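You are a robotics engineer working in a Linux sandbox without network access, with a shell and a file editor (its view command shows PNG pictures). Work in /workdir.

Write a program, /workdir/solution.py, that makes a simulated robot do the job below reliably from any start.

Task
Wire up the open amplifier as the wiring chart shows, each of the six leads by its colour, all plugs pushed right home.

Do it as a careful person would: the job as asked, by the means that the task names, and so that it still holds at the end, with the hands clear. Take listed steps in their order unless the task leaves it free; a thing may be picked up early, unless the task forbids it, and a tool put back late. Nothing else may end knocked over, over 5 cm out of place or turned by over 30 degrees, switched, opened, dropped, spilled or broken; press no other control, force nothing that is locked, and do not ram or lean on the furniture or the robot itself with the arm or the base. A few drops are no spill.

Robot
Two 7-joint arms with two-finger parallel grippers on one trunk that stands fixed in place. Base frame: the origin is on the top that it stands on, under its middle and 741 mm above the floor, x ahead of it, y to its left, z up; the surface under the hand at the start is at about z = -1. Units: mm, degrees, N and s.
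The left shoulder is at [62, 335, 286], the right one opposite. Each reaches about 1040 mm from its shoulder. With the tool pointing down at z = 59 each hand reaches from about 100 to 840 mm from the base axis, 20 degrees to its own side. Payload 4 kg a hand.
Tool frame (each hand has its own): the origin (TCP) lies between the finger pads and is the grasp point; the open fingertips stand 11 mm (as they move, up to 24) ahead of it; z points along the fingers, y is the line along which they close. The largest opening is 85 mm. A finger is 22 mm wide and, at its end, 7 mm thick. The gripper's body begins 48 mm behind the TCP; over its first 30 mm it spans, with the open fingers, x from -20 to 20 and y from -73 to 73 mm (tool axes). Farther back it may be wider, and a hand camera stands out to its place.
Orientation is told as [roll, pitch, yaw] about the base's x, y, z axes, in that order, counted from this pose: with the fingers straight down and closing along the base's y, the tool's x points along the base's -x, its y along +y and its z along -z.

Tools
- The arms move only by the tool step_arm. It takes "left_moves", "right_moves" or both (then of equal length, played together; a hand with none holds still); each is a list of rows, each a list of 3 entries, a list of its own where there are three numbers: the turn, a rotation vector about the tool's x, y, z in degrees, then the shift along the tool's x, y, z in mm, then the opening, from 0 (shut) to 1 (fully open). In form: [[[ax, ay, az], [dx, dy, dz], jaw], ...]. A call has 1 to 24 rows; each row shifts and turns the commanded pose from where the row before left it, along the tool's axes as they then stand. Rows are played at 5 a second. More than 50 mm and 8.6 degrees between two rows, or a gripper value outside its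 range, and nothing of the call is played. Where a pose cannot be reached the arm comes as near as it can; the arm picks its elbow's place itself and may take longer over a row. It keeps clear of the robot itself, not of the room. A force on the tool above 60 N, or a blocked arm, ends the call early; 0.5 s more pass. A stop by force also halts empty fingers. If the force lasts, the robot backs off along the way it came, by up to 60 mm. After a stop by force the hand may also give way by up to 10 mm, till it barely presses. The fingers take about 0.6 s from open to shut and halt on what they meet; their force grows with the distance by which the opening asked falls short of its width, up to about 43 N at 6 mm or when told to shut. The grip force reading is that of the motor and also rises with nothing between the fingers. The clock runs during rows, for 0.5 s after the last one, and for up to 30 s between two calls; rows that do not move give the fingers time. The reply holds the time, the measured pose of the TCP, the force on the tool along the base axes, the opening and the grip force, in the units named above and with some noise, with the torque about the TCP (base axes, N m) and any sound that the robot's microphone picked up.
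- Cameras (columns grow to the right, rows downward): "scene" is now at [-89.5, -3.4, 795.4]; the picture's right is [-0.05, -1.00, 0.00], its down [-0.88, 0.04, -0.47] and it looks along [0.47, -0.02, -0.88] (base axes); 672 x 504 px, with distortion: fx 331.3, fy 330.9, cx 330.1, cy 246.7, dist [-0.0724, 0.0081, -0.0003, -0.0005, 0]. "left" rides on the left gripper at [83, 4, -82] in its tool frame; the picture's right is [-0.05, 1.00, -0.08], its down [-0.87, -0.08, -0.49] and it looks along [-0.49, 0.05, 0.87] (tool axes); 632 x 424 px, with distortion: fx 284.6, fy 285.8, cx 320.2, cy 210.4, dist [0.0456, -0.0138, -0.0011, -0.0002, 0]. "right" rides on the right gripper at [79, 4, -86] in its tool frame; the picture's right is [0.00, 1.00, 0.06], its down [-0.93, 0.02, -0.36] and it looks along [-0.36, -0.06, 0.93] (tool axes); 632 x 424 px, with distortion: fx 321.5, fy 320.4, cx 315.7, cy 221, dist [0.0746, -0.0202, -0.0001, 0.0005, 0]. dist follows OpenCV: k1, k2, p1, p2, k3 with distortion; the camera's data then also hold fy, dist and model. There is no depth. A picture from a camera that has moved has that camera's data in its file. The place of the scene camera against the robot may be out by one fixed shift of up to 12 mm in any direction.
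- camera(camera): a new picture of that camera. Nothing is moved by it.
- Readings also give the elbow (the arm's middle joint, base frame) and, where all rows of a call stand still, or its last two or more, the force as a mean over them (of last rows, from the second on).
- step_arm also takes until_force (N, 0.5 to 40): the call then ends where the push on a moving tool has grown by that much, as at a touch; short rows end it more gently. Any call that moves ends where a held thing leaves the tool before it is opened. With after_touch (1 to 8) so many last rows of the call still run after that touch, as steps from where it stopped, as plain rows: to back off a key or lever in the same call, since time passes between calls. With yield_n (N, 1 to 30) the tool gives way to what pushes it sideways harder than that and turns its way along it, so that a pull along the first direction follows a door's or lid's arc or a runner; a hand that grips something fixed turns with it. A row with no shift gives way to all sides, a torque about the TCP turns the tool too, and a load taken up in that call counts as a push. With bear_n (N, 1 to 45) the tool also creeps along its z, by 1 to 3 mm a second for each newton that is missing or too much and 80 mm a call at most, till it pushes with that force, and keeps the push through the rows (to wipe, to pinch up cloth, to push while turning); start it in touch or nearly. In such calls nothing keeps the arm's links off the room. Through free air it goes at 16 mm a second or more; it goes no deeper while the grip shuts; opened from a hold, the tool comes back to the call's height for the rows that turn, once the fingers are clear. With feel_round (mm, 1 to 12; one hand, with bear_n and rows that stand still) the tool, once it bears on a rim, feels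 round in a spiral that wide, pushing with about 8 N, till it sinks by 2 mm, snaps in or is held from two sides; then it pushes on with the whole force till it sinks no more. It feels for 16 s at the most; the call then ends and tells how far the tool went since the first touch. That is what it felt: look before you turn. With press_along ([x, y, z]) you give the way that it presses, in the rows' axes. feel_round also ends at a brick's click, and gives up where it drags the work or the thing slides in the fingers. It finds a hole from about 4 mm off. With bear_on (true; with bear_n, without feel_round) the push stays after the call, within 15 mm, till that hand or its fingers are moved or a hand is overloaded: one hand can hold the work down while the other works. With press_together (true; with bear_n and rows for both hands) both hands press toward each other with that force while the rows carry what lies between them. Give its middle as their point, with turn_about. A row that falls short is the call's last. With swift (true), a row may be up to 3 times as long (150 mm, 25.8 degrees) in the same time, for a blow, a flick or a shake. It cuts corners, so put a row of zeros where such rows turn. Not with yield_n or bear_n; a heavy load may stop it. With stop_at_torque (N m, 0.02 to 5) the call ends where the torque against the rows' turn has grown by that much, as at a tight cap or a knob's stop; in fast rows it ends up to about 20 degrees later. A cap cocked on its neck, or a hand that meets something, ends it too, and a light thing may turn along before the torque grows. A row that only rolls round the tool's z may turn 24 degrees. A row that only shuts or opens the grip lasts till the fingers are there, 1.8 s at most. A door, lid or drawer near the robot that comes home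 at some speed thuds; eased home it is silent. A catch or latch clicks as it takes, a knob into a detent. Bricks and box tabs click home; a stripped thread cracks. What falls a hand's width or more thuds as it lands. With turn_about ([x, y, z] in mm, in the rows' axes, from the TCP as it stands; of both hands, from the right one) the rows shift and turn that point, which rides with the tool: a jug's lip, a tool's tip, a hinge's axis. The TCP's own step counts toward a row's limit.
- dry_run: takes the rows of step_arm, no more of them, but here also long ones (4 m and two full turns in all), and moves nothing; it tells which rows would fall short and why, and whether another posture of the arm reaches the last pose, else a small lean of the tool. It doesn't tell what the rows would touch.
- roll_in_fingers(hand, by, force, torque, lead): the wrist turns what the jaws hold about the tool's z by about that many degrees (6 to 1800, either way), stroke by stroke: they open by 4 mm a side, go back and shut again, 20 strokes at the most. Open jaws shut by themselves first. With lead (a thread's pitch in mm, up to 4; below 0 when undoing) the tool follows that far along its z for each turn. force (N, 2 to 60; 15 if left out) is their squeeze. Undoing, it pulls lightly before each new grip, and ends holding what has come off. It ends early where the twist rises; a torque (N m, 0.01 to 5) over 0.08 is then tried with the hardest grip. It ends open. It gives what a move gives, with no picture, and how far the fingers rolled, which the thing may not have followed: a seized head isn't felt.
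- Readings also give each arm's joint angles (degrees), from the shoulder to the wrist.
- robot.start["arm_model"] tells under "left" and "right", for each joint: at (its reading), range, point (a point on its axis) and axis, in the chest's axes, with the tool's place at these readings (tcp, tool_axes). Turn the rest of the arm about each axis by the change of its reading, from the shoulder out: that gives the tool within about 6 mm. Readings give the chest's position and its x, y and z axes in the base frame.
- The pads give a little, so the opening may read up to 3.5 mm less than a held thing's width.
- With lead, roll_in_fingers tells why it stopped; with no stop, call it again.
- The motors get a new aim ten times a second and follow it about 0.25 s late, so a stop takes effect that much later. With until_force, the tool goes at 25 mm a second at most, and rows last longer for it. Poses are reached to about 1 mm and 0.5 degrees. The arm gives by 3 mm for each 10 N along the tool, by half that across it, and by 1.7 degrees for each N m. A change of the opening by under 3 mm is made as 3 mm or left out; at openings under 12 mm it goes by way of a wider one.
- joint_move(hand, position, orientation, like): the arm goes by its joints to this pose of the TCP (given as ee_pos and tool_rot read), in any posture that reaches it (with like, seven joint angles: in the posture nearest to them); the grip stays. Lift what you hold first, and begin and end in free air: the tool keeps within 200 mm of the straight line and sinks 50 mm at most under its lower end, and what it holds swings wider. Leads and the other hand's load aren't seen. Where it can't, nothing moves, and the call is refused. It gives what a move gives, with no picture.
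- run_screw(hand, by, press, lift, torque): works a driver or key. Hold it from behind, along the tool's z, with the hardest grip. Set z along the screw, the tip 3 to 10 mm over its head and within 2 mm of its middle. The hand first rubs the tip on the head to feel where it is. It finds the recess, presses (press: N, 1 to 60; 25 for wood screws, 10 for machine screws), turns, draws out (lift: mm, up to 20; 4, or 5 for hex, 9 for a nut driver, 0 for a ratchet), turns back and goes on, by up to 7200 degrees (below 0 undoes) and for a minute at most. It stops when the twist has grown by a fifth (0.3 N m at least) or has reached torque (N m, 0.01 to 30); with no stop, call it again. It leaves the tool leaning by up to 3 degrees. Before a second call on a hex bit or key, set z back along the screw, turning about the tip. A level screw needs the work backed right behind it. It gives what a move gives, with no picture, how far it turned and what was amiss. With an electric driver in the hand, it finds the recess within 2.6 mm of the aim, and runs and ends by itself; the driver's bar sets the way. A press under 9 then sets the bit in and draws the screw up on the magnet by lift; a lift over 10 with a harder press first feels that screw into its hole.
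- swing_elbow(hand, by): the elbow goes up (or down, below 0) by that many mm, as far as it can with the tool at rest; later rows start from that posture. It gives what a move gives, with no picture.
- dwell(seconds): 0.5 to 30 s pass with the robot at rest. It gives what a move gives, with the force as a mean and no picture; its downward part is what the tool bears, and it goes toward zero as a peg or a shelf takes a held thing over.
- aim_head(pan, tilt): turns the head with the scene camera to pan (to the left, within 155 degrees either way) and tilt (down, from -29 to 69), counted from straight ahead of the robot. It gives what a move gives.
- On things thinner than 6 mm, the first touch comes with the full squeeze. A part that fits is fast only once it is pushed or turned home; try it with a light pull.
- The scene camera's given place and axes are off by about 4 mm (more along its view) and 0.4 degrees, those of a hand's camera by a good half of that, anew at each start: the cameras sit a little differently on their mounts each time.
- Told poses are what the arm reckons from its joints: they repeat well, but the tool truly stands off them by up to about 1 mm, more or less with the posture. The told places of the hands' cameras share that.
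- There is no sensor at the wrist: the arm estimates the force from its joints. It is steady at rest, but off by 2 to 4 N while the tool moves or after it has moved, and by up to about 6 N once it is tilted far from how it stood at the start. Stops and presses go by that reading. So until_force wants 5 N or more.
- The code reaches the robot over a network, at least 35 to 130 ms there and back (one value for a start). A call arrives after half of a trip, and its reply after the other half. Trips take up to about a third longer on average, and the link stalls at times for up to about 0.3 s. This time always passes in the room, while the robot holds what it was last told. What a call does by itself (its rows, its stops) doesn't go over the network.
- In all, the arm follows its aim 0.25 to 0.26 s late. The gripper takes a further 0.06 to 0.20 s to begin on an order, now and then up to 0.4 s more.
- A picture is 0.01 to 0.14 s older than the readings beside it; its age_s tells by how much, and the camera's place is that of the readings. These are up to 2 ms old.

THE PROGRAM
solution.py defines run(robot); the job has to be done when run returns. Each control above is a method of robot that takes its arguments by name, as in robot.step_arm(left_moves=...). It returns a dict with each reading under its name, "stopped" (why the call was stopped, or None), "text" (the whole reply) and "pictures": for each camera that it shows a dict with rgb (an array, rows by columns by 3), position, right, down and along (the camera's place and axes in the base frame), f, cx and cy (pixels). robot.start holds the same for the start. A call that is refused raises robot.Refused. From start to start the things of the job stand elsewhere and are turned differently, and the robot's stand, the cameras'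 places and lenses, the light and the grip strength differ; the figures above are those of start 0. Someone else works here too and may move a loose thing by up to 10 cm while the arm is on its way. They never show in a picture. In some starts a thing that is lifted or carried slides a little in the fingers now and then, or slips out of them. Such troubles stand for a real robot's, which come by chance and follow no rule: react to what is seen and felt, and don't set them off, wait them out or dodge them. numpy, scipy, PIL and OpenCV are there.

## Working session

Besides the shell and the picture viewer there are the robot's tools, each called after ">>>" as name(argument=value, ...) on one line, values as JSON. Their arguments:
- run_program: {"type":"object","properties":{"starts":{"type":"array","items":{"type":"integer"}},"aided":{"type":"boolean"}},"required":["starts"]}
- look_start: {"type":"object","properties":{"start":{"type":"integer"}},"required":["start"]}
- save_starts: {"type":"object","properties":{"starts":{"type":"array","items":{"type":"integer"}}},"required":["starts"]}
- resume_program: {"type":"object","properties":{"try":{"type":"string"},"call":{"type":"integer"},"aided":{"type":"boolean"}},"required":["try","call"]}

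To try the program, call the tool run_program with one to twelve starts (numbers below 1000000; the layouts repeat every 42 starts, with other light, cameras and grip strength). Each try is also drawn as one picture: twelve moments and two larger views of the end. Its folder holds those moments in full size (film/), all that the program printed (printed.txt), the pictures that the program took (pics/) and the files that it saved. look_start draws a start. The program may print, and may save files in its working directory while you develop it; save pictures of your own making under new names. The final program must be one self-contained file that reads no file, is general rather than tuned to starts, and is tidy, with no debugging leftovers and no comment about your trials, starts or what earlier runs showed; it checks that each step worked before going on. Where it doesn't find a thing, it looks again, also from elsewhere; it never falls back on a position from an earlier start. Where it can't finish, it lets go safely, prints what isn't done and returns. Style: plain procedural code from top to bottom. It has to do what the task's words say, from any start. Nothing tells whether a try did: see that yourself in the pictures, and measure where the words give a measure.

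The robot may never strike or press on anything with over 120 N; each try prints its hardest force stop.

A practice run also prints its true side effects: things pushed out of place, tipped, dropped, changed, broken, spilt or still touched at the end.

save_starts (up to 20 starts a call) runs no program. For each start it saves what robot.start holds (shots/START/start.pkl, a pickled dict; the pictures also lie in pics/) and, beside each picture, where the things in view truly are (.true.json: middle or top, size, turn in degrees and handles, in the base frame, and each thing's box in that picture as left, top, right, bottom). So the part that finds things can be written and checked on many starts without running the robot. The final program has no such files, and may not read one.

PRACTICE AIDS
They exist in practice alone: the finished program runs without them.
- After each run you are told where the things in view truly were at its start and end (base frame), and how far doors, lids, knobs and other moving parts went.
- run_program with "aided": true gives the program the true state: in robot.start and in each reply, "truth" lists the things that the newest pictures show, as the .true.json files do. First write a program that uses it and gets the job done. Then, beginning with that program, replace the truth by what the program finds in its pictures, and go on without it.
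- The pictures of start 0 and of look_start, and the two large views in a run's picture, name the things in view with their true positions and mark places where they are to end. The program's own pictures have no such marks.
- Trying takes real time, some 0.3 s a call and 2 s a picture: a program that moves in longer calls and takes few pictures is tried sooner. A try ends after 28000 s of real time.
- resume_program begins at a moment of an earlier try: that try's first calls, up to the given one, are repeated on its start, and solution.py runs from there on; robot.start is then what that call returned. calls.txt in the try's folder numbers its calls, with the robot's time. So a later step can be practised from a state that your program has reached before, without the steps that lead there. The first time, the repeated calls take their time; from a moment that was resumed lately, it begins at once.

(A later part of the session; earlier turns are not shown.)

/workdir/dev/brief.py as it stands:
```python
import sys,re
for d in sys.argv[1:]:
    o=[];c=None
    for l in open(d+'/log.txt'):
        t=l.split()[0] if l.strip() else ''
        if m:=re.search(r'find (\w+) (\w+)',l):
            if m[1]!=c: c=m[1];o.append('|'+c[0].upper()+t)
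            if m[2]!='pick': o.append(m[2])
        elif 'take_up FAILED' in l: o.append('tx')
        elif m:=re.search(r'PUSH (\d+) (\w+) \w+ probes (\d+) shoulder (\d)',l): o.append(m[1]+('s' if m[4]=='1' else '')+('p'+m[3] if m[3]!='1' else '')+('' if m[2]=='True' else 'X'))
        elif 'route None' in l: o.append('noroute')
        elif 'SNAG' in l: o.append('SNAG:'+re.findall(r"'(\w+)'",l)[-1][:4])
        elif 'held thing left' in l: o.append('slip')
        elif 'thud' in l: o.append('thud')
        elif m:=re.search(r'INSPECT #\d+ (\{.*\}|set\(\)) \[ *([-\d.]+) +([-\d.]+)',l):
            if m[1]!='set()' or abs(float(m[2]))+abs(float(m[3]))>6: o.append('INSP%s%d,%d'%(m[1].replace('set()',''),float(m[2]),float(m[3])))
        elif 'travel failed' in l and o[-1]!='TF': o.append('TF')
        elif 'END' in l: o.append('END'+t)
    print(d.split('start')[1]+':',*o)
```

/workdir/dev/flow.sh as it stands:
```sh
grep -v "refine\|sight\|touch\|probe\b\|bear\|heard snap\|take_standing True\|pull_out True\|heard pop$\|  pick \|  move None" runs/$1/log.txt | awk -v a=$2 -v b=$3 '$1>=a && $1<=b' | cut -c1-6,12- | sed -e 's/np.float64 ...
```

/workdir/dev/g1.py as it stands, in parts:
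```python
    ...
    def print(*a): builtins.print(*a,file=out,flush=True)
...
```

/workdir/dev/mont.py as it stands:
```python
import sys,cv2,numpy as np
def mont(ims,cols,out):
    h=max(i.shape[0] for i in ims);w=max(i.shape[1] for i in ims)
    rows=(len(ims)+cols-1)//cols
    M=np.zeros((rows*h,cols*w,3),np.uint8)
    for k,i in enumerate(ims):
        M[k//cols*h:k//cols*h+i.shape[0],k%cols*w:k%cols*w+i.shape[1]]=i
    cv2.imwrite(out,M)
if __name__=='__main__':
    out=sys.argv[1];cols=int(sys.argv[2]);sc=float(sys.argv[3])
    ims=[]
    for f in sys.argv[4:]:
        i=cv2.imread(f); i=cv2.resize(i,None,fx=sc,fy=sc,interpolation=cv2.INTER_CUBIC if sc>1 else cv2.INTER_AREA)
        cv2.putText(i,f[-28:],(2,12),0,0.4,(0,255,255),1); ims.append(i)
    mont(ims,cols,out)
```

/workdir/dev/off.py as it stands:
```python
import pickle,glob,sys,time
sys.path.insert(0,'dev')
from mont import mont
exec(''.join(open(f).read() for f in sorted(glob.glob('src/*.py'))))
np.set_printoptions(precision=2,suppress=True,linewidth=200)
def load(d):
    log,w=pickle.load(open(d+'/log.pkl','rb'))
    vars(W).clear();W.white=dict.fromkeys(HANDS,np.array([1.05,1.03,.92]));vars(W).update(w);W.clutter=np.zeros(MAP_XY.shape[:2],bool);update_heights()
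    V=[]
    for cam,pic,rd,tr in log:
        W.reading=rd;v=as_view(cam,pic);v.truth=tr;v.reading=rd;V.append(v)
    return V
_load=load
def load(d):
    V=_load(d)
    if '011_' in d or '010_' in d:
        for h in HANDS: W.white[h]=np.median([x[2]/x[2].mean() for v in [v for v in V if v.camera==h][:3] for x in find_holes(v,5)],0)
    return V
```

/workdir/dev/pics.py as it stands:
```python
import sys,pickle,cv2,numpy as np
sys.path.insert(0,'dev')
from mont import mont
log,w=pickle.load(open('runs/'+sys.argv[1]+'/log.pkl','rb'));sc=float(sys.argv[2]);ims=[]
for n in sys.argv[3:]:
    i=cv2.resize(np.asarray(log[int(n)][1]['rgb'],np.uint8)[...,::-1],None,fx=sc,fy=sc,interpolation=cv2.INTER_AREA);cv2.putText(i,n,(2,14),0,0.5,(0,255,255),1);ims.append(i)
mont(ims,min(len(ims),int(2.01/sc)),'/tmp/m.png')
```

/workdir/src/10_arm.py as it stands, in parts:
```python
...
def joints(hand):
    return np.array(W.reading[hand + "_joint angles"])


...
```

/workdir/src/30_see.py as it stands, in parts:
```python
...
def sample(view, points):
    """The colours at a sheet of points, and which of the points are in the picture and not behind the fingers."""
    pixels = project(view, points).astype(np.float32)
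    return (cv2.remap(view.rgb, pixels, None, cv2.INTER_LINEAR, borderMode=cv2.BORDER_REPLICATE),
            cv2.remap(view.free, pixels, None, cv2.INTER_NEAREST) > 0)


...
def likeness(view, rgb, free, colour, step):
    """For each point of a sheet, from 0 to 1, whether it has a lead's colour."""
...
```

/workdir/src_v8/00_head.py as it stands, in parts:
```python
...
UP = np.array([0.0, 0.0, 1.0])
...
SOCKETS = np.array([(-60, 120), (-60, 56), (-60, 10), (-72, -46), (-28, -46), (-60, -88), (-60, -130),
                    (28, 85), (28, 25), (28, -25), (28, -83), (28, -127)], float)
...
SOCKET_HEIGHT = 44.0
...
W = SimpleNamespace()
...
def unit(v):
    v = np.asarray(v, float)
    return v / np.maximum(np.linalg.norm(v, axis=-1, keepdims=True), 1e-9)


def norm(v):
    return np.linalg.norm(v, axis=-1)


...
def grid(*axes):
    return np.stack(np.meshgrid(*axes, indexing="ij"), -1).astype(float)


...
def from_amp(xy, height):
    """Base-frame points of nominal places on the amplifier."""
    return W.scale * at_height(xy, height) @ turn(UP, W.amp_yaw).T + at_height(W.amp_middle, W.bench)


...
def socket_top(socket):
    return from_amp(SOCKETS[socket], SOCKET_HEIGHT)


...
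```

```bash
cd /workdir; python dev/brief.py runs/034_* | cut -c1-900; grep -n "TAKEOUT\|CLEARED\|NO LAY\|AMP MOVED\|STOP\|REFUSED" runs/034_*/log.txt | cut -c1-230
```

```text
126: |Y127 7 slip 8 |R356 4 9s |G584 3 move 2s |W834 0 move 1 |B1082 5 move 10 |P1374 slip 11sX 11s move 6s END1799
165: |Y115 move 7 8 |R381 move 4 9 |G666 3 2 |W855 0 move move 1 |B1177 5 10 |P1424 6 11 END1628
176: |R105 4 9 |G323 2 pull 2 pull 3 pull 2 move move move move move move move pull 2 3 |Y1323 8s pull 7s 8 |B1632 5 10s |P1906 6 move thud move SNAG:lay_ move move move move pull 6p2 move move move 11 |W2711 0 1sX pull 1 pull 0 move 1 END3329
207: |Y129 move 7 8sp3 |R403 move 4 slip 9sp3X tx 9sp2 |G863 3p3 move tx move 2 |W1174 0 move move 1sX INSP24,-41 pull pull pull pull pull pull pull pull pull pull INSP{0}0,0 |B2015 5p3 10 |P2271 6p5 11 |W2518 None None END2554
32: |Y120 move 7 8 |W387 move 0 1 |R655 move 4 9 |G943 2 3 |B1170 5 10 |P1396 11 6 END1595
39: |Y135 move 7 8 |R424 move 4s 9 |G713 3 2 |W899 0 move move move 1 |B1254 5 10 |P1494 6p3 11 END1692
53: |Y126 7s move move 8 |R410 4 9 |G618 3 2 |W820 0 slip 1s |B1049 5p3 10 |P1295 move 6s 11 END1576
75: |Y112 8 pull 8 pull 8 noroute noroute 7 |W654 0s 1 |R891 move 4 move move move 9 |G1272 move 2 move 3s |B1613 5 move 10 |P1898 6 11 END2113
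runs/034_start126/log.txt:31:  317  850   STOP step_arm stopped in row 1 (right hand): the held thing left the tool; the commanded pose is now the measured one
runs/034_start126/log.txt:188: 1456 2741   STOP step_arm stopped in row 1 (right hand): the held thing left the tool; the commanded pose is now the measured one
runs/034_start126/log.txt:196: 1517 2907   CLEARED 11 #106 {7: 'yellow', 8: 'yellow', 4: 'red', 9: 'red', 3: 'green', 2: 'green', 0: 'white', 1: 'white', 5: 'blue', 10: 'blue'}
runs/034_start176/log.txt:100:  730 1555   STOP step_arm out of reach
runs/034_start176/log.txt:111:  814 1684   REFUSED joint_move it found no way there; nothing moved
runs/034_start176/log.txt:411: 2935 5228   CLEARED 1 #200 {4: 'red', 9: 'red', 2: 'green', 3: 'green', 7: 'yellow', 8: 'yellow', 5: 'blue', 10: 'blue', 6: 'purple', 11: 'purple', 0: 'white'}
runs/034_start207/log.txt:77:  648 1445   STOP step_arm stopped in row 1 (right hand): the held thing left the tool; the commanded pose is now the measured one
runs/034_start207/log.txt:82:  684 1506   CLEARED 9 #47 {7: 'yellow', 8: 'yellow', 4: 'red'}
runs/034_start207/log.txt:186: 1423 2620   AMP MOVED [22.  4.  9.] step_arm ['wire_lead', 'plug_in', 'deliver', 'feel_along', 'follow'] call 759
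runs/034_start207/log.txt:187: 1427 2637   AMP MOVED [ -9. -37.  -2.] step_arm ['wire_lead', 'plug_in', 'deliver', 'feel_along', 'follow'] call 760
runs/034_start207/log.txt:189: 1430 2643   AMP MOVED [ 6. -7. -7.] step_arm ['push_home', 'feel_for_hole', 'come_down', 'follow'] call 762
runs/034_start207/log.txt:200: 1474 2745   CLEARED 1 #105 {7: 'yellow', 8: 'yellow', 4: 'red', 9: 'red', 3: 'green', 2: 'green', 0: 'white'}
runs/034_start32/log.txt:8:  129  483   REFUSED joint_move it found no way there; nothing moved
runs/034_start53/log.txt:133:  996 2001   STOP step_arm stopped in row 1 (right hand): the held thing left the tool; the commanded pose is now the measured one
runs/034_start53/log.txt:181: 1373 2619   REFUSED joint_move it found no way there; nothing moved
```

```bash
cd /workdir && sh dev/flow.sh 034_start165 740 860 420; echo; sh dev/flow.sh 034_start39 790 900 420; echo;  sh dev/flow.sh 034_start207 1170 1700 260
```

```text
 748 finish True True | -0.3,0.4,1,1 -11.3,23.4,7,0 -11.4,21,7,1 -11,19,7,1 -10.9,18.5,10,2 -10.9,18.1,14,2 -10.7,17.5,18,1 -10.6,17.3,21,1 -9.5,16.4,23,0 -9.4,16.4,28,0 -9.3,16.3,32,0 -9.7,16.3,7,1 -9.9,16.5,1,2
 750 GAP #53 -0 ([301,14,45],1) 7.4
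 750 PUSH 3 True right probes 1 shoulder 0 lean 55 tip 1.06 call 385
 769 find green pick #56 ['[ 253 -119 4] h-176 t11 s1.80'] [([250,-119,3],77),([301,14,45],1)]
 779 take_up [ 8.2 0 32.2] tip 4.36 ([249,-119,3],78) call 404
 779 route sock 2 side 160 way False [ 74 56 -24 99 67 78 21] 1.3 rank 0/3
 824 finish True True | -0.3,1.2,0,1 -9.2,24.5,3,2 -9.4,22.4,3,2 -9.3,22.4,8,2 -9.3,22.3,12,2 -9.4,22,18,2 -9.5,20.8,18,2 -9.5,21,23,3 -9.5,21,27,3 -9.6,20.6,31,3 -9.4,20.4,8,2 -9.2,20.6,0,2
 826 GAP #60 1 ([307,67,47],2) 9.65
 826 PUSH 2 True right probes 1 shoulder 0 lean 40 tip 4.36 call 445
 855 find white pick #63 ['[352 339 2] h-102 t0 s1.53','[285 289 2] h-68 t0 s1.35'] [([286,286,2],90),([350,336,2],90)]

 793 finish True True | 0.2,0.1,0,1 -10.9,21.2,2,1 -11,19.9,4,1 -11.3,19.2,8,1 -10.8,18.1,10,1 -10.6,17.8,13,0 -10.2,17.2,18,0 -10.3,17.2,22,0 -10.2,17.2,27,0 -10.2,17.2,33,0 -10.1,17.2,8,0 -11.1,17.6,0,2
 795 GAP #56 -0 ([301,14,45],1) 7.95
 795 PUSH 3 True right probes 1 shoulder 0 lean 55 tip 1.07 call 396
 814 find green pick #59 ['[ 252 -119 4] h-175 t12 s1.79'] [([249,-119,3],77),([301,14,45],1)]
 825 take_up [ 7 -0 30.4] tip 3.85 ([249,-118,3],77) call 415
 825 route sock 2 side 160 way False [ 74 56 -24 99 67 78 21] 1.3 rank 0/3
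 868 finish True True | -0.4,-0.9,2,0 -7.7,19.7,13,0 -7.8,19.7,19,0 -7.7,19.7,23,0 -7.7,19.8,28,0 -7.8,19.7,32,0 -7.7,19.6,8,0 -7.8,19.6,0,0
 869 GAP #63 -0 ([307,67,45],1) 8.16
 869 PUSH 2 True right probes 1 shoulder 0 lean 40 tip 3.85 call 453
 899 find white pick #67 ['[284 289 2] h-67 t0 s1.80','[350 340 2] h-101 t0 s1.78'] [([286,287,2],90),([350,336,2],90)]

 1174 find white pick #85 ['[285 289 2] h-67 t0 s1.72','[352 340 2] h-101 t0 s1.63'] [([286,286,2],90),([350,336,2],90)]
 1198 take_up [ 6.8 -0 32 ] tip 1.09 ([351,336,2],90) call 648
 1198 route sock 0 side 70 way (119,223) [-14 47 -0 128 -53 53 -6] 9.1 rank 0/11
 1261 finish True True | -1.4,-0,-2,1 -9.2,19.7,11,0 -9.6,19.5,16,1 -9.2,18.8,19,1 -9.1,18.7,24,0 -9,18.7,32,0 -8.8,19,2,0
 1262 GAP #89 0 ([299,168,45],0) 7.71
 1262 PUSH 0 True left probes 1 shoulder 0 lean 40 tip 1.09 call 685
 1299 move ('right','[242 234 2] h102 t0 s1.53','back 12 lean 0 flip 1 cost 14',([239.3,320.4,20.3]))
 1299 find white move #93 ['[242 234 2] h102 t0 s1.53'] [([241,237,2],91),([299,168,45],0)]
 1322 take_up [11.8 0 18.9] tip 1.38 ([241,237,2],91) call 712
 1352 move ('right','[275 248 2] h67 t0 s1.77','back 12 lean 0 flip 1 cost 13.9',([279.7,334.1,20.3]))
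 1352 find white move #96 ['[275 248 2] h67 t0 s1.77'] [([275,251,2],92),([299,168,45],0)]
 1368 take_up [11.6 0 18.8] tip 1.26 ([276,251,2],92) call 734
 1397 find white pick #99 ['[293 280 2] h69 t0 s1.74'] [([294,283,2],92),([299,168,45],0)]
 1417 take_up [ 8.4 -0 30.8] tip 0.83 ([294,283,2],92) call 756
 1417 route sock 1 side 180 way False [ 78 56 -24 107 84 76 19] 4.7 rank 0/2
 1417 felt [[-1,-2.5,-5.7]]
 1423 AMP MOVED [22 4 9] step_arm ['wire_lead','plug_in','deliver','feel_along','follow'] call 759
 1427 AMP MOVED [ -9 -37 -2] step_arm ['wire_lead','plug_in','deliver','feel_along','follow'] call 760
 1430 AMP MOVED [ 6 -7 -7] step_arm ['push_home','feel_for_hole','come_down','follow'] call 762
 1454 finish False False | -0.1,7.6,2,32 -8.5,15.7,0,20
 1456 felt [[-5.3,-3.2,2.5]]
 1458 take_standing False 20.9
 1458 PUSH 1 False right probes 1 shoulder 1 lean 35 tip 0.83 call 787
 1472 INSPECT #104 set() [ 24.7 -41.6]
 1474 CLEARED 1 #105 {7: 'yellow',8: 'yellow',4: 'red',9: 'red',3: 'green',2: 'green',0: 'white'}
 1474 no view right [304.2 110.1 2 ]
 1474 no view left [304.2 110.1 2 ]
 1474 no view right [304.2 110.1 2 ]
 1474 no view left [304.2 110.1 2 ]
 1500 PULL ('right',0,(55),(22.500786363846206))
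 1500 find white pull #108 [] [([281,110,40],29),([316,122,45],2)]
 1514 route sock 0 side -149 way (84,223) [ 76 38 -0 122 104 25 34] 7 rank 0/39
 1517 pull_out False 3.2
 1532 GONE? 0 False #111
 1548 PULL ('right',0,(55),(21.232869483672843))
 1548 find white pull #114 [] [([286,135,31],67),([310,121,43],85)]
 1567 route sock 0 side -149 way (84,223) [ 76 38 -0 122 104 25 34] 7 rank 0/37
 1579 pull_out False 12
 1610 PULL ('right',0,(55),(20.05898898017282))
 1610 find white pull #119 [] [([287,136,31],68),([310,122,43],85)]
 1628 route sock 0 side -149 way (84,223) [ 76 38 -0 122 104 25 34] 7 rank 0/23
 1640 pull_out False 12.5
 1673 PULL ('right',0,(65),(20.985762244822272))
 1673 find white pull #124 [] [([288,136,31],69),([315,121,42],90)]
 1691 take_standing False 0
```

```bash
cd /workdir && python dev/pics.py 034_start207 0.66 90 99 100 101 102 103 109 110 111; python - <<'EOF'
import json
for l in open('runs/034_start207/joints.txt'):
    r=json.loads(l)
    if 754<=r[0]<=764: print(r[:7], r[8] and len(r[8].get('right_moves',[])), r[8] and r[8].get('until_force'))
EOF
ls runs/034_start207/pics | wc -l; ls runs/034_start207/pics | head -3; sed -n 755,765p runs/034_start207/calls.txt | cut -c1-200
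```

```text
[754, 'step_arm', 1414.7, [[47.2, 56.5, -34.3, 102.6, 117.7, 24.8, -101.7], [-32.5, -7.9, 2.1, 75.9, 0.2, 106.2, -120.2]], [[-0.9, -1.1, -0.4], [0.3, 0.8, 0.0]], [20.9, 85.3], "stopped in row 6 (right hand): the force on the tool changed by as much as was asked; the commanded pose now lies on the row's line, as far along as the tool got"] 6 6
[755, 'step_arm', 1415.5, [[47.3, 56.4, -34.2, 102.6, 117.5, 24.7, -101.6], [-32.5, -7.9, 2.1, 75.9, 0.2, 106.2, -120.2]], [[-0.7, -1.8, -1.5], [0.4, 0.8, 0.0]], [20.9, 85.3], None] None None
[756, 'step_arm', 1416.7, [[47.3, 56.3, -34.2, 102.6, 117.5, 24.7, -101.6], [-32.5, -7.9, 2.1, 75.9, 0.2, 106.2, -120.2]], [[-0.4, -1.7, -1.3], [0.4, 0.8, 0.0]], [12.0, 85.3], None] None None
[758, 'step_arm', 1422.6, [[59.8, 41.5, -29.4, 100.9, 78.7, 40.8, -32.2], [-32.5, -7.9, 2.1, 75.9, 0.2, 106.2, -120.2]], [[-1.0, -2.5, -5.7], [0.2, 0.8, 0.1]], [12.0, 85.3], "stopped in row 12 (right hand): the force on the tool changed by as much as was asked; the commanded pose now lies on the row's line, as far along as the tool got"] 24 9.0
[759, 'step_arm', 1426.6, [[74.8, 47.0, -27.1, 97.2, 76.6, 72.0, 24.7], [-32.5, -7.9, 2.1, 75.9, 0.2, 106.2, -120.2]], [[-4.2, 3.4, -11.5], [0.3, 0.9, 0.0]], [11.6, 85.3], "stopped in row 12 (right hand): the force on the tool changed by as much as was asked; the commanded pose now lies on the row's line, as far along as the tool got"] 14 11.0
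[760, 'step_arm', 1430.1, [[78.8, 48.7, -24.9, 107.0, 78.3, 77.2, 26.0], [-32.5, -7.9, 2.1, 75.9, 0.2, 106.2, -120.2]], [[-7.0, 2.9, -13.2], [0.3, 0.9, 0.1]], [12.0, 85.3], None] None None
[762, 'step_arm', 1431.4, [[78.3, 52.2, -23.1, 107.0, 80.7, 76.0, 22.9], [-32.5, -7.9, 2.1, 75.9, 0.2, 106.2, -120.2]], [[-6.0, 4.1, -9.2], [0.4, 0.9, 0.1]], [12.0, 85.3], None] None None
[764, 'step_arm', 1432.3, [[78.5, 53.6, -22.5, 106.4, 81.7, 75.6, 21.7], [-32.5, -7.9, 2.1, 75.9, 0.2, 106.2, -120.2]], [[-0.7, 0.1, -2.2], [0.3, 0.8, 0.0]], [12.0, 85.3], None] None None
400
000_left.json
000_left.png
000_right.json
755 1415.5 s step_arm
756 1416.7 s step_arm
757 1416.8 s dry_run
758 1422.6 s step_arm
759 1426.6 s step_arm
760 1430.1 s step_arm
761 1430.2 s camera
762 1431.4 s step_arm
763 1431.5 s camera
764 1432.3 s step_arm
765 1434.4 s step_arm
```

View /tmp/m.png

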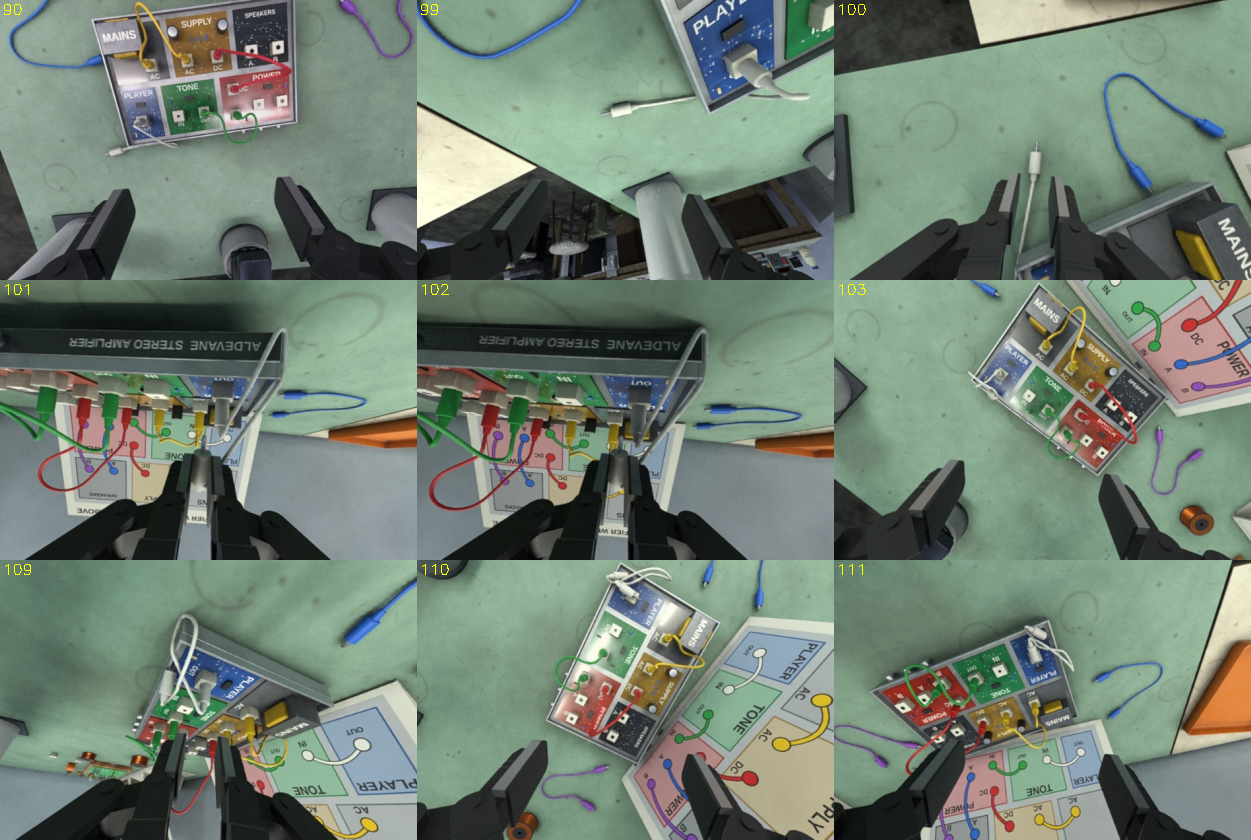

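```bash
cd /workdir && cat > dev/t45.py <<'EOF'
import json,glob,numpy as np
R=[]
for d in sorted(glob.glob('runs/03[3-9]_*')):
    rows=[json.loads(l) for l in open(d+'/joints.txt')];base=None;prev=None
    for r in rows:
        if 'feel_along' in r[7]:
            if not(prev and 'feel_along' in prev[7] and (prev[6] or prev[8] and len(prev[8].get('left_moves') or prev[8].get('right_moves'))==24)): base=np.array(prev[4])
            e=np.linalg.norm(np.array(r[4])-base,axis=1);h=e.argmax()
            R.append((round(e[h],1),round(np.linalg.norm(r[4][h]),1),d[5:],r[0],bool(r[6]),r[7][-3],r[4][h]))
        prev=r
print(len(R),sum(r[4] for r in R))
for r in sorted(R)[::-1][:22]: print(*r)
print(sorted([r[1] for r in R])[::-1][:20])
EOF
python dev/t45.py | sed 's/np.float64//g'
cat > dev/t46.py <<'EOF'
exec(open('dev/off.py').read())
import re
g=grid(np.arange(-6.5,6.6,.5),np.arange(-6.5,6.6,.5))
for d in sorted(glob.glob('runs/02[6-9]_*')+glob.glob('runs/03*')):
    try: V=load(d)
    except Exception as e: continue
    t=open(d+'/log.txt').read();seated={};out=[]
    for m in re.finditer(r'#(\d+)[^#]*?PUSH (\d+) True',t):
        s=int(m[2]);c=[k for k in W.wiring if s in W.wiring[k]][0];seated[s]=c
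        if int(m[1])+1>=len(V): continue
        v=V[int(m[1])+1]
        for k in W.wiring:
            if k!='white' and all(x in seated for x in W.wiring[k]):
                for e in set(range(12))-set(seated):
                    sh=likeness(v,*sample(v,from_amp(SOCKETS[e]+g,SOCKET_HEIGHT)),k,.5).mean()
                    if sh>0.03: out.append('#%d %s/%d %.2f %s'%(int(m[1])+1,k[0],e,sh,[int(x['centre'][2]-socket_top(e)[2]) for x in v.truth or [] if x['name']==k+' lead']))
    if out: print(d[5:],*out,sep=' | ')
EOF
python dev/t46.py | cut -c1-260
```

```text
1512 9
14.4 15.2 034_start207 760 False deliver [-7.0, 2.9, -13.2]
12.0 12.7 034_start207 759 True deliver [-4.2, 3.4, -11.5]
10.2 1.7 034_start39 801 False deliver [1.3, -0.6, -0.9]
10.1 3.5 034_start126 44 False deliver [3.3, 0.2, -1.0]
9.2 5.5 033_start159 1294 False press_shoulder [-0.4, -1.6, -5.2]
9.1 4.7 034_start126 45 False deliver [4.5, -0.7, 1.0]
8.1 1.8 034_start39 802 False deliver [1.4, 0.1, 1.2]
7.4 2.4 033_start153 940 False deliver [-1.1, 1.5, -1.5]
7.3 3.8 034_start75 508 False deliver [-2.0, -3.1, -1.1]
7.3 3.5 034_start126 319 False deliver [-2.0, -0.6, 2.8]
7.1 4.7 034_start126 469 False deliver [3.2, -2.9, -1.8]
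7.0 1.6 034_start176 1121 False withdraw [-0.3, -0.3, -1.5]
6.8 3.0 034_start126 318 False deliver [-2.0, -1.1, 2.0]
6.8 2.9 034_start176 1343 False deliver [-1.5, -2.3, 0.9]
6.8 2.9 034_start126 718 False deliver [2.0, 1.7, -1.3]
6.7 7.0 033_start165 712 False press_shoulder [-0.5, 2.6, -6.5]
6.7 6.0 034_start176 1077 True lay_down [-3.9, 4.3, -1.5]
6.7 4.5 033_start153 325 False press_shoulder [-2.0, 0.8, -4.0]
6.6 3.0 033_start158 70 False deliver [2.2, 1.7, -1.1]
6.4 5.6 034_start176 1365 False press_shoulder [0.1, -2.0, -5.2]
6.2 3.2 033_start159 1269 False deliver [0.9, 3.0, -0.4]
6.2 2.9 033_start165 68 False deliver [-2.1, 0.2, -2.0]
[(15.2), (12.7), (8.5), (7.8), (7.0), (6.3), (6.3), (6.0), (5.9), (5.8), (5.8), (5.7), (5.6), (5.6), (5.5), (5.4), (5.4), (5.3), (5.2), (5.2)]
026_start54 | #79 b/6 0.04 [80] | #86 b/6 0.25 [80] | #95 b/6 0.35 [80] | #131 b/6 0.34 [80]
026_start55 | #51 r/2 0.32 [55] | #51 r/3 0.20 [55] | #98 r/2 0.29 [55] | #98 r/3 0.20 [55] | #106 r/2 0.30 [55] | #106 r/3 0.23 [55] | #113 r/2 0.29 [55] | #113 r/3 0.24 [55] | #121 r/2 0.31 [50] | #121 r/3 0.16 [50] | #129 r/2 0.30 [50] | #129 r/3 0.17 [50] 
026_start56 | #61 g/5 0.09 [82]
026_start59 | #95 r/10 0.08 [75] | #95 g/5 0.19 [50] | #102 r/10 0.27 [71]
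026_start61 | #75 r/3 0.19 [56]
026_start89 | #54 r/3 0.15 [68]
026_start92 | #95 b/11 0.03 [40] | #102 b/11 0.03 [40]
028_start102 | #50 r/2 0.28 [66] | #57 r/2 0.34 [66]
028_start103 | #52 r/2 0.05 [63]
028_start129 | #44 r/3 0.23 [44] | #75 b/6 0.25 [61] | #82 b/6 0.21 [61]
028_start134 | #116 b/6 0.09 [59] | #124 b/6 0.11 [59]
028_start97 | #51 r/3 0.26 [61] | #61 r/5 0.55 [52] | #86 b/11 0.27 [63] | #93 b/6 0.16 [47]
028_start99 | #131 b/6 0.15 [33] | #138 b/6 0.16 [33]
029_start20 | #67 g/5 0.06 []
029_start22 | #48 r/3 0.15 [] | #55 r/3 0.09 [] | #62 r/6 0.04 [] | #105 r/6 0.05 []
029_start24 | #65 r/3 0.23 []
029_start25 | #47 r/3 0.30 []
029_start29 | #46 r/2 0.13 [] | #60 g/5 0.21 []
029_start30 | #31 y/9 0.11 [] | #41 y/9 0.11 [] | #63 g/1 0.05 [] | #70 g/1 0.04 []
029_start31 | #52 r/2 0.04 []
030_start43 | #39 r/5 0.40 [25] | #57 r/5 0.10 [59] | #67 r/5 0.04 [59] | #74 r/5 0.06 [59] | #92 r/5 0.10 [59] | #99 r/5 0.05 [59]
030_start46 | #31 r/3 0.11 [19] | #38 r/3 0.12 [19]
030_start50 | #49 r/5 0.09 [60] | #57 r/5 0.23 [60] | #64 r/5 0.22 [60] | #76 r/5 0.23 [60] | #83 r/5 0.20 [60]
030_start53 | #26 r/2 0.17 [16] | #26 r/3 0.35 [16] | #38 r/3 0.36 [4] | #77 r/3 0.23 [48] | #91 r/3 0.19 [48] | #98 r/3 0.20 [48]
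032_start33 | #81 r/3 0.21 []
032_start37 | #47 r/11 0.10 [] | #54 r/11 0.07 [] | #68 r/11 0.07 [] | #75 r/11 0.36 []
032_start39 | #53 r/2 0.05 []
032_start40 | #49 r/2 0.04 [] | #56 r/2 0.20 [] | #109 b/6 0.09 []
032_start41 | #47 r/3 0.07 []
032_start75 | #133 r/3 0.33 [] | #202 b/3 0.28 [] | #209 b/3 0.28 [] | #216 b/3 0.29 [] | #216 p/3 0.05 []
033_start152 | #77 r/2 0.04 [29]
033_start153 | #42 r/3 0.18 [56] | #49 r/3 0.20 [54]
033_start159 | #132 r/11 0.40 [72] | #142 r/11 0.43 [73] | #161 r/11 0.41 [73] | #168 r/11 0.09 [67]
033_start162 | #82 r/5 0.27 [54] | #89 r/5 0.26 [54] | #96 r/5 0.27 [53] | #114 b/6 0.15 [48] | #124 b/6 0.09 [47]
033_start165 | #47 r/2 0.10 [29] | #69 r/2 0.16 [24] | #76 r/2 0.17 [27]
033_start176 | #27 r/10 0.22 [29] | #34 r/10 0.23 [29] | #42 r/10 0.23 [29] | #49 r/10 0.22 [29] | #57 r/10 0.22 [29] | #64 r/10 0.22 [30] | #71 r/10 0.21 [30] | #79 r/10 0.20 [30] | #86 r/10 0.21 [30] | #97 b/6 0.19 [52]
034_start165 | #47 r/2 0.17 [24] | #54 r/2 0.18 [22]
034_start176 | #28 r/3 0.04 [44] | #35 r/3 0.06 [43] | #43 r/3 0.05 [43]
034_start207 | #59 r/2 0.25 [71] | #59 r/3 0.21 [71] | #59 r/5 0.35 [71] | #66 r/2 0.22 [71] | #66 r/5 0.07 [71] | #82 r/5 0.28 [71] | #82 g/0 0.23 [30] | #90 r/5 0.38 [71] | #90 g/1 0.94 [30] | #163 r/10 0.18 [54] | #163 r/11 0.37 [54] | #170 r/11 0.25 [43] |
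034_start39 | #57 r/2 0.19 [34] | #105 b/11 0.35 [75] | #114 b/11 0.07 [73]
034_start53 | #48 r/2 0.33 [71] | #55 r/2 0.34 [71]
```

```bash
cd /workdir && cat > dev/t47.py <<'EOF'
exec(open('dev/off.py').read())
g=grid(np.arange(-9,9.1,1),np.arange(-9,9.1,1)).reshape(-1,2);g=g[norm(g)<8.1];H=np.arange(0,90,2.)
def case(d,pics,c,s):
    V=load('runs/'+d);pts=from_amp(SOCKETS[s]+g,SOCKET_HEIGHT)+H[:,None,None]*UP
    m=np.min([likeness(V[i],*sample(V[i],pts),c,.5) for i in pics],0)>0.5
    print(d,[unit(V[i].place-socket_top(s))[:2].round(1) for i in pics],{int(h):(int(n.sum()),round(float(norm(g[n]).min()))) for h,n in zip(H,m) if n.any()})
case('033_start165',[47,51,52],'red',2)
case('033_start165',[54,69,76,86,87],'red',2)
case('034_start165',[54,58,59],'red',2)
case('034_start39',[57,61,62],'red',2)
case('030_start46',[31,38,35,36],'red',3)
case('033_start176',[27,34,42,49,57,64,71,79,86],'red',10)
case('028_start99',[131,138],'blue',6)
case('030_start53',[26,31],'red',3)
EOF
python dev/t47.py | cut -c1-600; python dev/brief.py runs/030_start46 runs/030_start53 runs/033_start176 runs/028_start99
```

```text
033_start165 [array([ 0.1, -0. ]), array([-0.4,  0.7]), array([-0.3,  0.8])] {6: (5, 6), 8: (10, 4), 10: (19, 4), 12: (30, 3), 14: (28, 3), 16: (28, 3), 18: (30, 3), 20: (24, 3), 22: (21, 2), 24: (15, 2), 26: (15, 2), 28: (11, 3), 30: (10, 2), 32: (7, 2), 34: (5, 6)}
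033_start165 [array([ 0.1, -0. ]), array([ 0.1, -0. ]), array([ 0.1, -0. ]), array([-0.8,  0.3]), array([-0.9,  0.3])] {}
034_start165 [array([ 0.1, -0. ]), array([-0.8,  0.3]), array([-0.9,  0.3])] {0: (1, 8), 2: (25, 2), 4: (31, 3), 6: (11, 4), 8: (1, 8), 28: (4, 7), 30: (3, 7), 32: (3, 7)}
034_start39 [array([ 0.1, -0. ]), array([-0.8,  0.3]), array([-0.9,  0.3])] {18: (26, 2), 20: (35, 3), 22: (13, 4), 30: (4, 4), 32: (20, 2), 34: (12, 1), 58: (1, 5)}
030_start46 [array([0.2, 0.3]), array([0.2, 0.3]), array([0.5, 0.7]), array([0.6, 0.7])] {}
033_start176 [array([-0.2,  0.3]), array([-0.2,  0.3]), array([-0.2,  0. ]), array([-0.2,  0.3]), array([-0.2,  0.3]), array([-0.2,  0.3]), array([-0.2,  0.2]), array([-0.2,  0.3]), array([-0.2,  0.3])] {0: (1, 4), 2: (4, 3), 4: (5, 3), 6: (9, 3), 8: (14, 3), 10: (17, 3), 12: (21, 3), 14: (23, 4), 16: (23, 4), 18: (22, 4), 20: (16, 5), 22: (14, 5), 24: (8, 6), 26: (6, 7), 28: (2, 8), 30: (1, 8)}
028_start99 [array([0.1, 0.4]), array([0.1, 0.4])] {0: (35, 4), 2: (39, 3), 4: (40, 2), 6: (41, 1), 8: (42, 1), 10: (43, 0), 12: (39, 0), 14: (36, 0), 16: (36, 1), 18: (37, 2), 20: (37, 3), 22: (32, 4), 24: (29, 4), 26: (25, 5), 28: (19, 6), 30: (11, 7), 32: (3, 8)}
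030_start53 [array([0.2, 0.1]), array([-0.4, -0.1])] {0: (42, 3), 2: (35, 3), 4: (28, 3), 6: (13, 4), 8: (8, 4), 10: (3, 4), 12: (1, 4)}
46: |R124 move 4 9 |W413 0 1s thud INSP-20,-45 END617
53: |R103 4 9 INSP{9}0,0 pull 4 9s |W547 0sp3 1 INSP{1}0,0 pull INSP-2,22 0 move tx move SNAG:move pull 0p2 1s END1258
176: |R106 4 9 |G337 2 3 |Y574 8s pull 7 8 |W883 0 1s |B1087 5 move 10p2 |P1376 6 11 END1571
99: |Y137 move 7 8p4 |R460 4 pull 4 9p3 |G824 noroute noroute 3 noroute 2 |W1252 move 1sp4 pull 0s 1 |B1662 5 move 10 |P1960 11 move 6 END2207
```

```bash
cd /workdir && grep -n "  pick\|  move\|PULL\|find\|route\|take_up\|SNAG\|thud" runs/034_start176/log.txt | awk '$2>=320 && $2<=1330' | sed 's/np.float64//g; s/array//g; s/\.0\b//g; s/  */ /g' | cut -c1-190; echo; grep -n "  pick\|find\|route" runs/033_start176/log.txt | awk '$2>=320 && $2<=570' | sed 's/np.float64//g; s/array//g; s/\.0\b//g; s/  */ /g' | cut -c1-190
```

```text
37: 323 757 pick ('left', '[324. 174. 6.] h125 t0 s1.80', 'lean 45 gap 22 cost 14.9 onward 13 sock 2')
38: 323 757 find green pick #30 ['[285. 152. 6.] h135 t0 s1.80', '[324. 174. 6.] h125 t0 s1.80'] [([283, 154, 4], 90), ([322, 176, 4], 89)]
40: 343 773 take_up [ 9.1 -0. 33.3] back 19.3 gap 14 38.8 tip z -0.38 ([322, 177, 4], 89) call 157
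41: 343 773 route sock 2 side 90 way (168, 258) [-62. 44. -0. 116. -22. 64. -11.] 13 rank 0/8
52: 465 1009 pick None
53: 465 1010 move None
54: 465 1012 PULL ('left', 2, (45), (30.908379836530038))
55: 465 1012 find green pull #38 ['[ 95. 450. 9.] h152 t16 s1.80'] [([92, 451, 7], 74), ([248, 447, 54], 1)]
58: 483 1029 route sock 2 side 90 way (168, 258) [-62. 44. -0. 116. -22. 64. -11.] 15.9 rank 0/13
71: 594 1238 pick None
72: 594 1238 move None
73: 594 1241 PULL ('left', 2, (45), (33.37529244695844))
74: 594 1241 find green pull #46 ['[ 93. 449. 9.] h154 t16 s1.80'] [([90, 450, 7], 74), ([248, 447, 54], 1)]
77: 610 1254 route sock 3 side 90 way (144, 258) [-59. 41. -0. 126. -26. 56. -8.] 18.3 rank 0/17
90: 710 1470 pick None
91: 710 1471 move None
92: 710 1473 PULL ('left', 3, (50), (38.45889792978225))
93: 710 1473 find green pull #53 ['[110. 440. 7.] h127 t3 s1.80'] [([107, 443, 5], 86), ([239, 386, 54], 1)]
96: 724 1489 route sock 2 side 59 way (168, 258) [-46. 43. 0. 111. -10. 66. -7.] 19.3 rank 0/23
112: 830 1697 pick None
113: 830 1697 move ('left', '[173. 488. 11.] h158 t26 s1.67', 'back 12 lean -20 flip 1 cost 21.7', ([109.2, 545.8, 26. ]))
114: 830 1699 PULL ('left', 2, (55), (38.68738642096322))
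115: 830 1699 find green move #60 ['[173. 488. 11.] h158 t26 s1.67'] [([170, 488, 9], 64), ([248, 447, 54], 1)]
117: 843 1709 take_up [16. 0. 15.8] back 12.5 gap 13.6 39 tip z 4.44 ([170, 488, 9], 64) call 402
118: 872 1751 pick None
119: 872 1751 move ('left', '[118. 536. 10.] h139 t20 s1.80', 'back 12 lean -20 flip 1 cost 20.4', ([106.7, 548.1, 26. ]))
120: 872 1754 PULL ('left', 2, (55), (37.18738642096322))
121: 872 1754 find green move #63 ['[118. 536. 10.] h139 t20 s1.80'] [([116, 538, 7], 70), ([248, 447, 54], 1)]
123: 888 1765 take_up [15.5 0. 15.8] back 12.5 gap 14 39 tip z 3.58 ([116, 538, 7], 70) call 422
124: 915 1800 pick None
125: 915 1800 move ('left', '[116. 536. 10.] h139 t19 s1.80', 'back 1 lean -20 flip 1 cost 23.4', ([ 98.2, 558.6, 26. ]))
126: 915 1803 PULL ('left', 2, (55), (35.68738642096322))
127: 915 1803 find green move #66 ['[116. 536. 10.] h139 t19 s1.80'] [([114, 538, 7], 72), ([248, 447, 54], 0)]
129: 931 1814 take_up [ 3.4 -0. 20.8] back 1 gap 14 38.4 tip z -0.35 ([114, 538, 7], 72) call 442
130: 958 1846 pick None
131: 958 1847 move ('left', '[115. 540. 9.] h138 t17 s1.80', 'back 39 lean -20 flip 1 cost 27.2', ([117.3, 527.4, 26. ]))
132: 958 1849 PULL ('left', 2, (55), (34.18738642096322))
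133: 958 1849 find green move #69 ['[115. 540. 9.] h138 t17 s1.80'] [([112, 542, 7], 74), ([248, 447, 54], 0)]
136: 973 1861 take_up [41.2 0. 4.3] back 39 gap 6.4 37.1 tip z 9.67 ([113, 542, 7], 74) call 462
137: 1000 1895 pick None
138: 1000 1895 move ('left', '[110. 532. 8.] h143 t12 s1.80', 'back 12 lean -20 flip 1 cost 24.5', ([ 97.1, 568.4, 26. ]))
139: 1000 1897 PULL ('left', 2, (55), (32.68738642096322))
140: 1000 1897 find green move #72 ['[110. 532. 8.] h143 t12 s1.80'] [([107, 534, 6], 79), ([248, 448, 54], 1)]
142: 1016 1908 take_up [15.1 0. 16.2] back 12.5 gap 14 39.1 tip z 2.76 ([106, 533, 6], 79) call 482
143: 1042 1943 pick None
144: 1042 1943 move ('left', '[113. 550. 7.] h138 t6 s1.80', 'back 12 lean -20 flip 1 cost 26.5', ([100.8, 563. , 26. ]))
145: 1042 1945 PULL ('left', 2, (55), (31.187386420963225))
146: 1042 1945 find green move #75 ['[113. 550. 7.] h138 t6 s1.80'] [([110, 553, 5], 84), ([248, 448, 54], 1)]
148: 1058 1957 take_up [14.3 -0. 16.5] back 12.5 gap 14 38.6 tip z 2.08 ([111, 553, 5], 84) call 502
149: 1084 1988 pick None
150: 1084 1989 move ('left', '[110. 553. 7.] h137 t3 s1.80', 'back 1 lean -20 flip 1 cost 28.8', ([ 91.7, 576.7, 26. ]))
151: 1084 1991 PULL ('left', 2, (55), (29.687386420963225))
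152: 1084 1991 find green move #78 ['[110. 553. 7.] h137 t3 s1.80'] [([107, 556, 5], 86), ([248, 448, 54], 1)]
154: 1100 2002 take_up [ 2.8 0. 19.2] back 1 gap 14 38.6 tip z -0.32 ([107, 556, 5], 86) call 522
155: 1126 2032 pick None
156: 1126 2033 move ('left', '[115. 555. 8.] h138 t8 s1.80', 'back 12 lean -45 flip -1 cost 32.2', ([126. , 496.7, 24.6]))
157: 1126 2035 PULL ('left', 2, (55), (28.187386420963225))
158: 1126 2035 find green pull #81 ['[115. 555. 8.] h138 t8 s1.80'] [([112, 558, 5], 82), ([248, 448, 54], 1)]
161: 1140 2048 route sock 2 side 20 way (108, 258) [-26. 40. -0. 113. 4. 63. 3.] 21.3 rank 0/27
174: 1244 2320 pick ('left', '[253. 630. 11.] h87 t28 s1.58', 'lean 35 gap 22 cost 9.6 onward 5.9 sock 3')
175: 1244 2320 find green pick #88 ['[253. 630. 11.] h87 t28 s1.58'] [([253, 633, 10], 62), ([248, 447, 54], 1)]
177: 1253 2327 take_up [11.1 -0. 31.8] back 19.3 gap 14 39.1 tip z 11.98 ([254, 633, 10], 62) call 599
178: 1253 2328 route sock 3 side -80 way False [ 43. 48. -0. 132. 37. 54. -1.] 5.9 rank 0/4
189: 1313 2467 pick ('left', '[132. 588. 6.] h-59 t0 s1.79', 'lean 55 gap 22 cost 27 onward 25.1 sock 8')
190: 1323 2477 pick ('left', '[131. 590. 6.] h-55 t0 s1.80', 'lean 55 gap 22 cost 27 onward 25.1 sock 8')
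191: 1323 2479 move ('left', '[131. 590. 6.] h-55 t0 s1.80', 'back 12 lean 20 flip -1 cost 32.7', ([235.6, 731.3, 26. ]))
192: 1323 2479 find yellow pick #95 ['[ 58. 591. 6.] h-83 t0 s1.80', '[131. 590. 6.] h-55 t0 s1.80'] [([58, 590, 4], 90), ([132, 589, 4], 90)]

37: 328 709 pick ('left', '[324. 174. 5.] h127 t0 s1.79', 'lean 45 gap 22 cost 14.9 onward 12.9 sock 2')
38: 337 720 pick ('left', '[324. 173. 5.] h125 t0 s1.80', 'lean 45 gap 22 cost 14.8 onward 12.9 sock 2')
39: 337 720 find green pick #29 ['[285. 152. 5.] h135 t0 s1.80', '[324. 173. 5.] h125 t0 s1.80'] [([283, 154, 4], 90), ([322, 176, 4], 89)]
42: 349 731 route sock 2 side 90 way (168, 258) [-62. 44. 0. 116. -22. 64. -11.] 12.9 rank 0/8
53: 473 957 pick ('right', '[107. 445. 9.] h150 t18 s1.80', 'lean 65 gap 22 cost 15.5 onward 6.5 sock 3')
55: 473 957 find green pick #37 ['[107. 445. 9.] h150 t18 s1.80'] [([105, 446, 7], 72), ([248, 447, 54], 1)]
58: 490 974 route sock 3 side -90 way False [ 73. 54. -0. 70. -14. 33. -153.] 5.5 rank 2/9
69: 556 1128 pick ('left', '[130. 590. 5.] h-59 t0 s1.74', 'lean 55 gap 22 cost 27.1 onward 25.1 sock 8')
```

```bash
cd /workdir && grep -n "  pick\|  move\|PULL\|find\|route\|take_up\|SNAG\|thud\|felt\|bear \|finish" runs/034_start176/log.txt | awk '$2>=1900 && $2<=2300 || $2>2800 && $2<3000' | sed 's/np.float64//g; s/array//g; s/\.0\b//g; s/  */ /g' | cut -c1-230
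```

```text
276: 1906 3486 pick ('right', '[422. 147. 7.] h-3 t4 s1.71', 'lean 45 gap 22 cost 9.2 onward 8.4 sock 6')
277: 1906 3486 find purple pick #132 ['[467. 152. 6.] h33 t0 s1.80', '[422. 147. 7.] h-3 t4 s1.71'] [([424, 147, 5], 87)]
279: 1935 3506 take_up [ 7.4 0. 34.1] back 19.3 gap 14 38.7 tip z 2.98 ([424, 148, 5], 87) call 988
280: 1935 3506 route sock 6 side -59 way (-108, 258) [ 53. 52. 0. 90. -72. 43. -56.] 8.4 rank 0/25
286: 1989 3617 bear 21 True [ 0.3 -0.3 -1.1] 9.1 ([257, 298, 57], 2) | 0.2,5.2,5,2 0.2,4.4,6,2 0.2,3.8,7,2 -0,3.1,9,2 0.3,1.3,9,2 0.3,-1.1,8,2!
288: 2010 3668 finish True True | 0.3,-1.1,3,2 -10.5,27.2,6,2 -10.4,26.1,7,2 -10.5,24.8,9,2 -10.6,24.8,12,2 -10.6,24.8,14,2 -10.7,24.8,17,2 -10.7,24.8,21,2 -10.8,24.8,24,2 -10.8,24.8,27,2 -11,24.9,30,3 -11.1,24.8,13,3 -10.5,24.7,4
291: 2031 3686 pick None
292: 2031 3687 move ('right', '[194. 211. 6.] h-95 t0 s1.33', 'back 12 lean 0 flip -1 cost 14.2', ([167.8, 147.1, 23.7]))
293: 2031 3687 find purple move #139 ['[194. 211. 6.] h-95 t0 s1.33'] [([257, 298, 57], 3)]
295: 2043 3698 take_up [-13.4 -0. 17. ] back 12.5 gap 13.6 38.5 tip z 0.38 ([257, 298, 57], 3) call 1052
296: 2058 3742 heard thud
297: 2067 3750 pick None
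298: 2067 3750 move ('right', '[204. 223. 6.] h-93 t0 s1.80', 'back 12 lean -20 flip 1 cost 11.6', ([356.8, 131.3, 26. ]))
299: 2067 3750 find purple move #143 ['[204. 223. 6.] h-93 t0 s1.80'] [([257, 297, 57], 2)]
301: 2082 3762 take_up [14.8 0. 15.1] back 12.5 gap 14 38.4 tip z 0.37 ([257, 297, 57], 2) call 1074
302: 2082 3780 felt [[-2.4, 0.2, -0.9]]
303: 2089 3784 SNAG ['move_plug', 'lay_down'] 9 18 [-3.9 4.3 -1.5] [267.5 184.4 75.8] stopped in row 2 (right hand): the force on the tool changed by as much as was asked; the commanded pose now lies on the row's line, as far alon
304: 2113 3814 pick None
305: 2113 3815 move ('right', '[211. 194. 6.] h-93 t0 s1.79', 'back 12 lean -20 flip 1 cost 13.3', ([337.1, 126.9, 26. ]))
306: 2113 3819 PULL ('right', 6, (45), (21.44878172175852))
307: 2113 3819 find purple move #146 ['[211. 194. 6.] h-93 t0 s1.79'] [([257, 297, 57], 3)]
309: 2130 3831 take_up [14.4 -0. 15.1] back 12.5 gap 13.6 38.3 tip z 0.16 ([257, 297, 57], 3) call 1096
310: 2157 3875 pick None
311: 2157 3876 move ('right', '[303. 187. 6.] h-52 t0 s1.80', 'back 12 lean -20 flip 1 cost 12.6', ([389.3, 148.5, 26. ]))
312: 2157 3879 PULL ('right', 6, (45), (19.15467286635935))
313: 2157 3879 find purple move #149 ['[303. 187. 6.] h-52 t0 s1.80'] [([257, 297, 57], 2)]
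315: 2172 3891 take_up [15.4 0. 15. ] back 12.5 gap 13.6 38.6 tip z 0.37 ([257, 297, 57], 2) call 1116
316: 2197 3926 pick None
317: 2197 3927 move ('right', '[337. 198. 6.] h-29 t0 s1.80', 'back 12 lean 0 flip 1 cost 14.1', ([374.1, 141.5, 23.7]))
318: 2197 3931 PULL ('right', 6, (45), (17.849267460953943))
319: 2197 3931 find purple move #152 ['[337. 198. 6.] h-29 t0 s1.80'] [([257, 297, 57], 1)]
321: 2214 3944 take_up [13.6 0. 16.8] back 12.5 gap 13.6 38.8 tip z 0.21 ([257, 297, 57], 1) call 1136
322: 2237 3981 pick None
323: 2237 3982 move ('right', '[335. 190. 6.] h-33 t0 s1.80', 'back 12 lean -25 flip -1 cost 15.5', ([400.3, 154.4, 26.1]))
324: 2237 3985 PULL ('right', 6, (45), (16.26818637987286))
325: 2237 3985 find purple move #155 ['[335. 190. 6.] h-33 t0 s1.80'] [([257, 297, 57], 1)]
327: 2257 4000 take_up [-16.2 -0. 14. ] back 12.5 gap 13.6 38.6 tip z 0.47 ([257, 297, 57], 1) call 1156
328: 2289 4043 pick None
329: 2289 4045 move ('right', '[344. 204. 6.] h-24 t0 s1.80', 'back 12 lean 0 flip 1 cost 17', ([381.1, 148.3, 23.7]))
330: 2289 4048 PULL ('right', 6, (45), (14.719537731224213))
331: 2289 4048 find purple pull #160 ['[344. 204. 6.] h-24 t0 s1.80'] [([257, 297, 57], 1)]
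392: 2809 4941 finish True True | -0,-0.2,-2,0 -6.5,24.7,5,1 -6.4,22.4,6,1 -6.4,22.2,11,1 -6.3,21.3,14,1 -6.2,21.4,19,1 -6.2,21.4,26,1 -6.1,21.3,31,1 -6.3,21.4,2,1
395: 2836 4968 pick ('left', '[ 95. 473. 6.] h-132 t0 s1.78', 'lean 35 gap 22 cost 10.4 onward 7.1 sock 1')
396: 2836 4968 find white pick #195 ['[ 95. 473. 6.] h-132 t0 s1.78'] [([93, 470, 4], 90), ([241, 565, 54], 1)]
398: 2848 4977 take_up [11.7 0. 30.8] back 19.3 gap 14 38.9 tip z -0.24 ([93, 470, 4], 90) call 1473
399: 2848 4978 route sock 1 side 150 way False [-100. 48. 0. 133. -51. 54. 1.] 7.1 rank 0/2
404: 2874 5061 bear 21 False [-0.8 -0.5 1.7] 23.4 ([246, 497, 57], 2) | -0.1,9.9,4,1 -0.1,8.3,3,1 -0.2,6.3,4,1 -0.1,5.1,8,1 -0.2,4.3,10,1 -0.3,4.1,12,1 -0.6,3,17,2 -0.7,1.9,19,2 -0.8,1.7,22,2
406: 2898 5144 bear 19 False [-3.9 0.3 22.4] 20.9 ([246, 497, 56], 3) | -0.4,1.7,-4,2 -6.9,30.6,9,1 -7,30.6,12,2 -7,30.2,18,2 -7.2,30.2,20,2 -3.8,28.2,2,2 -2.9,26.2,4,2 -2.1,25,5,2 -2.7,22.7,5,0 -2.8,22.7,8,0 -2.9,22.6,13,1 -3.4,2
407: 2898 5146 finish False False | -3.8,22.5,-6,3
412: 2935 5228 pick ('left', '[ 95. 473. 6.] h-132 t0 s1.78', 'lean 45 gap 22 cost 15.6 onward 8.5 sock 1')
413: 2950 5241 pick ('left', '[102. 475. 6.] h-166 t0 s1.79', 'lean 35 gap 22 cost 16.1 onward 9.1 sock 1')
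414: 2950 5241 move ('left', '[102. 475. 6.] h-166 t0 s1.79', 'back 39 lean 25 flip 1 cost 24.8', ([220.1, 710.3, 26.1]))
415: 2950 5244 PULL ('left', 0, (45), (14.674783191855393))
416: 2950 5244 find white pull #203 ['[102. 475. 6.] h-166 t0 s1.79'] [([99, 473, 5], 87), ([241, 566, 54], 0)]
419: 2967 5257 route sock 1 side 110 way (180, 258) [-75. 44. 0. 115. -27. 63. -13.] 10.5 rank 0/18
```

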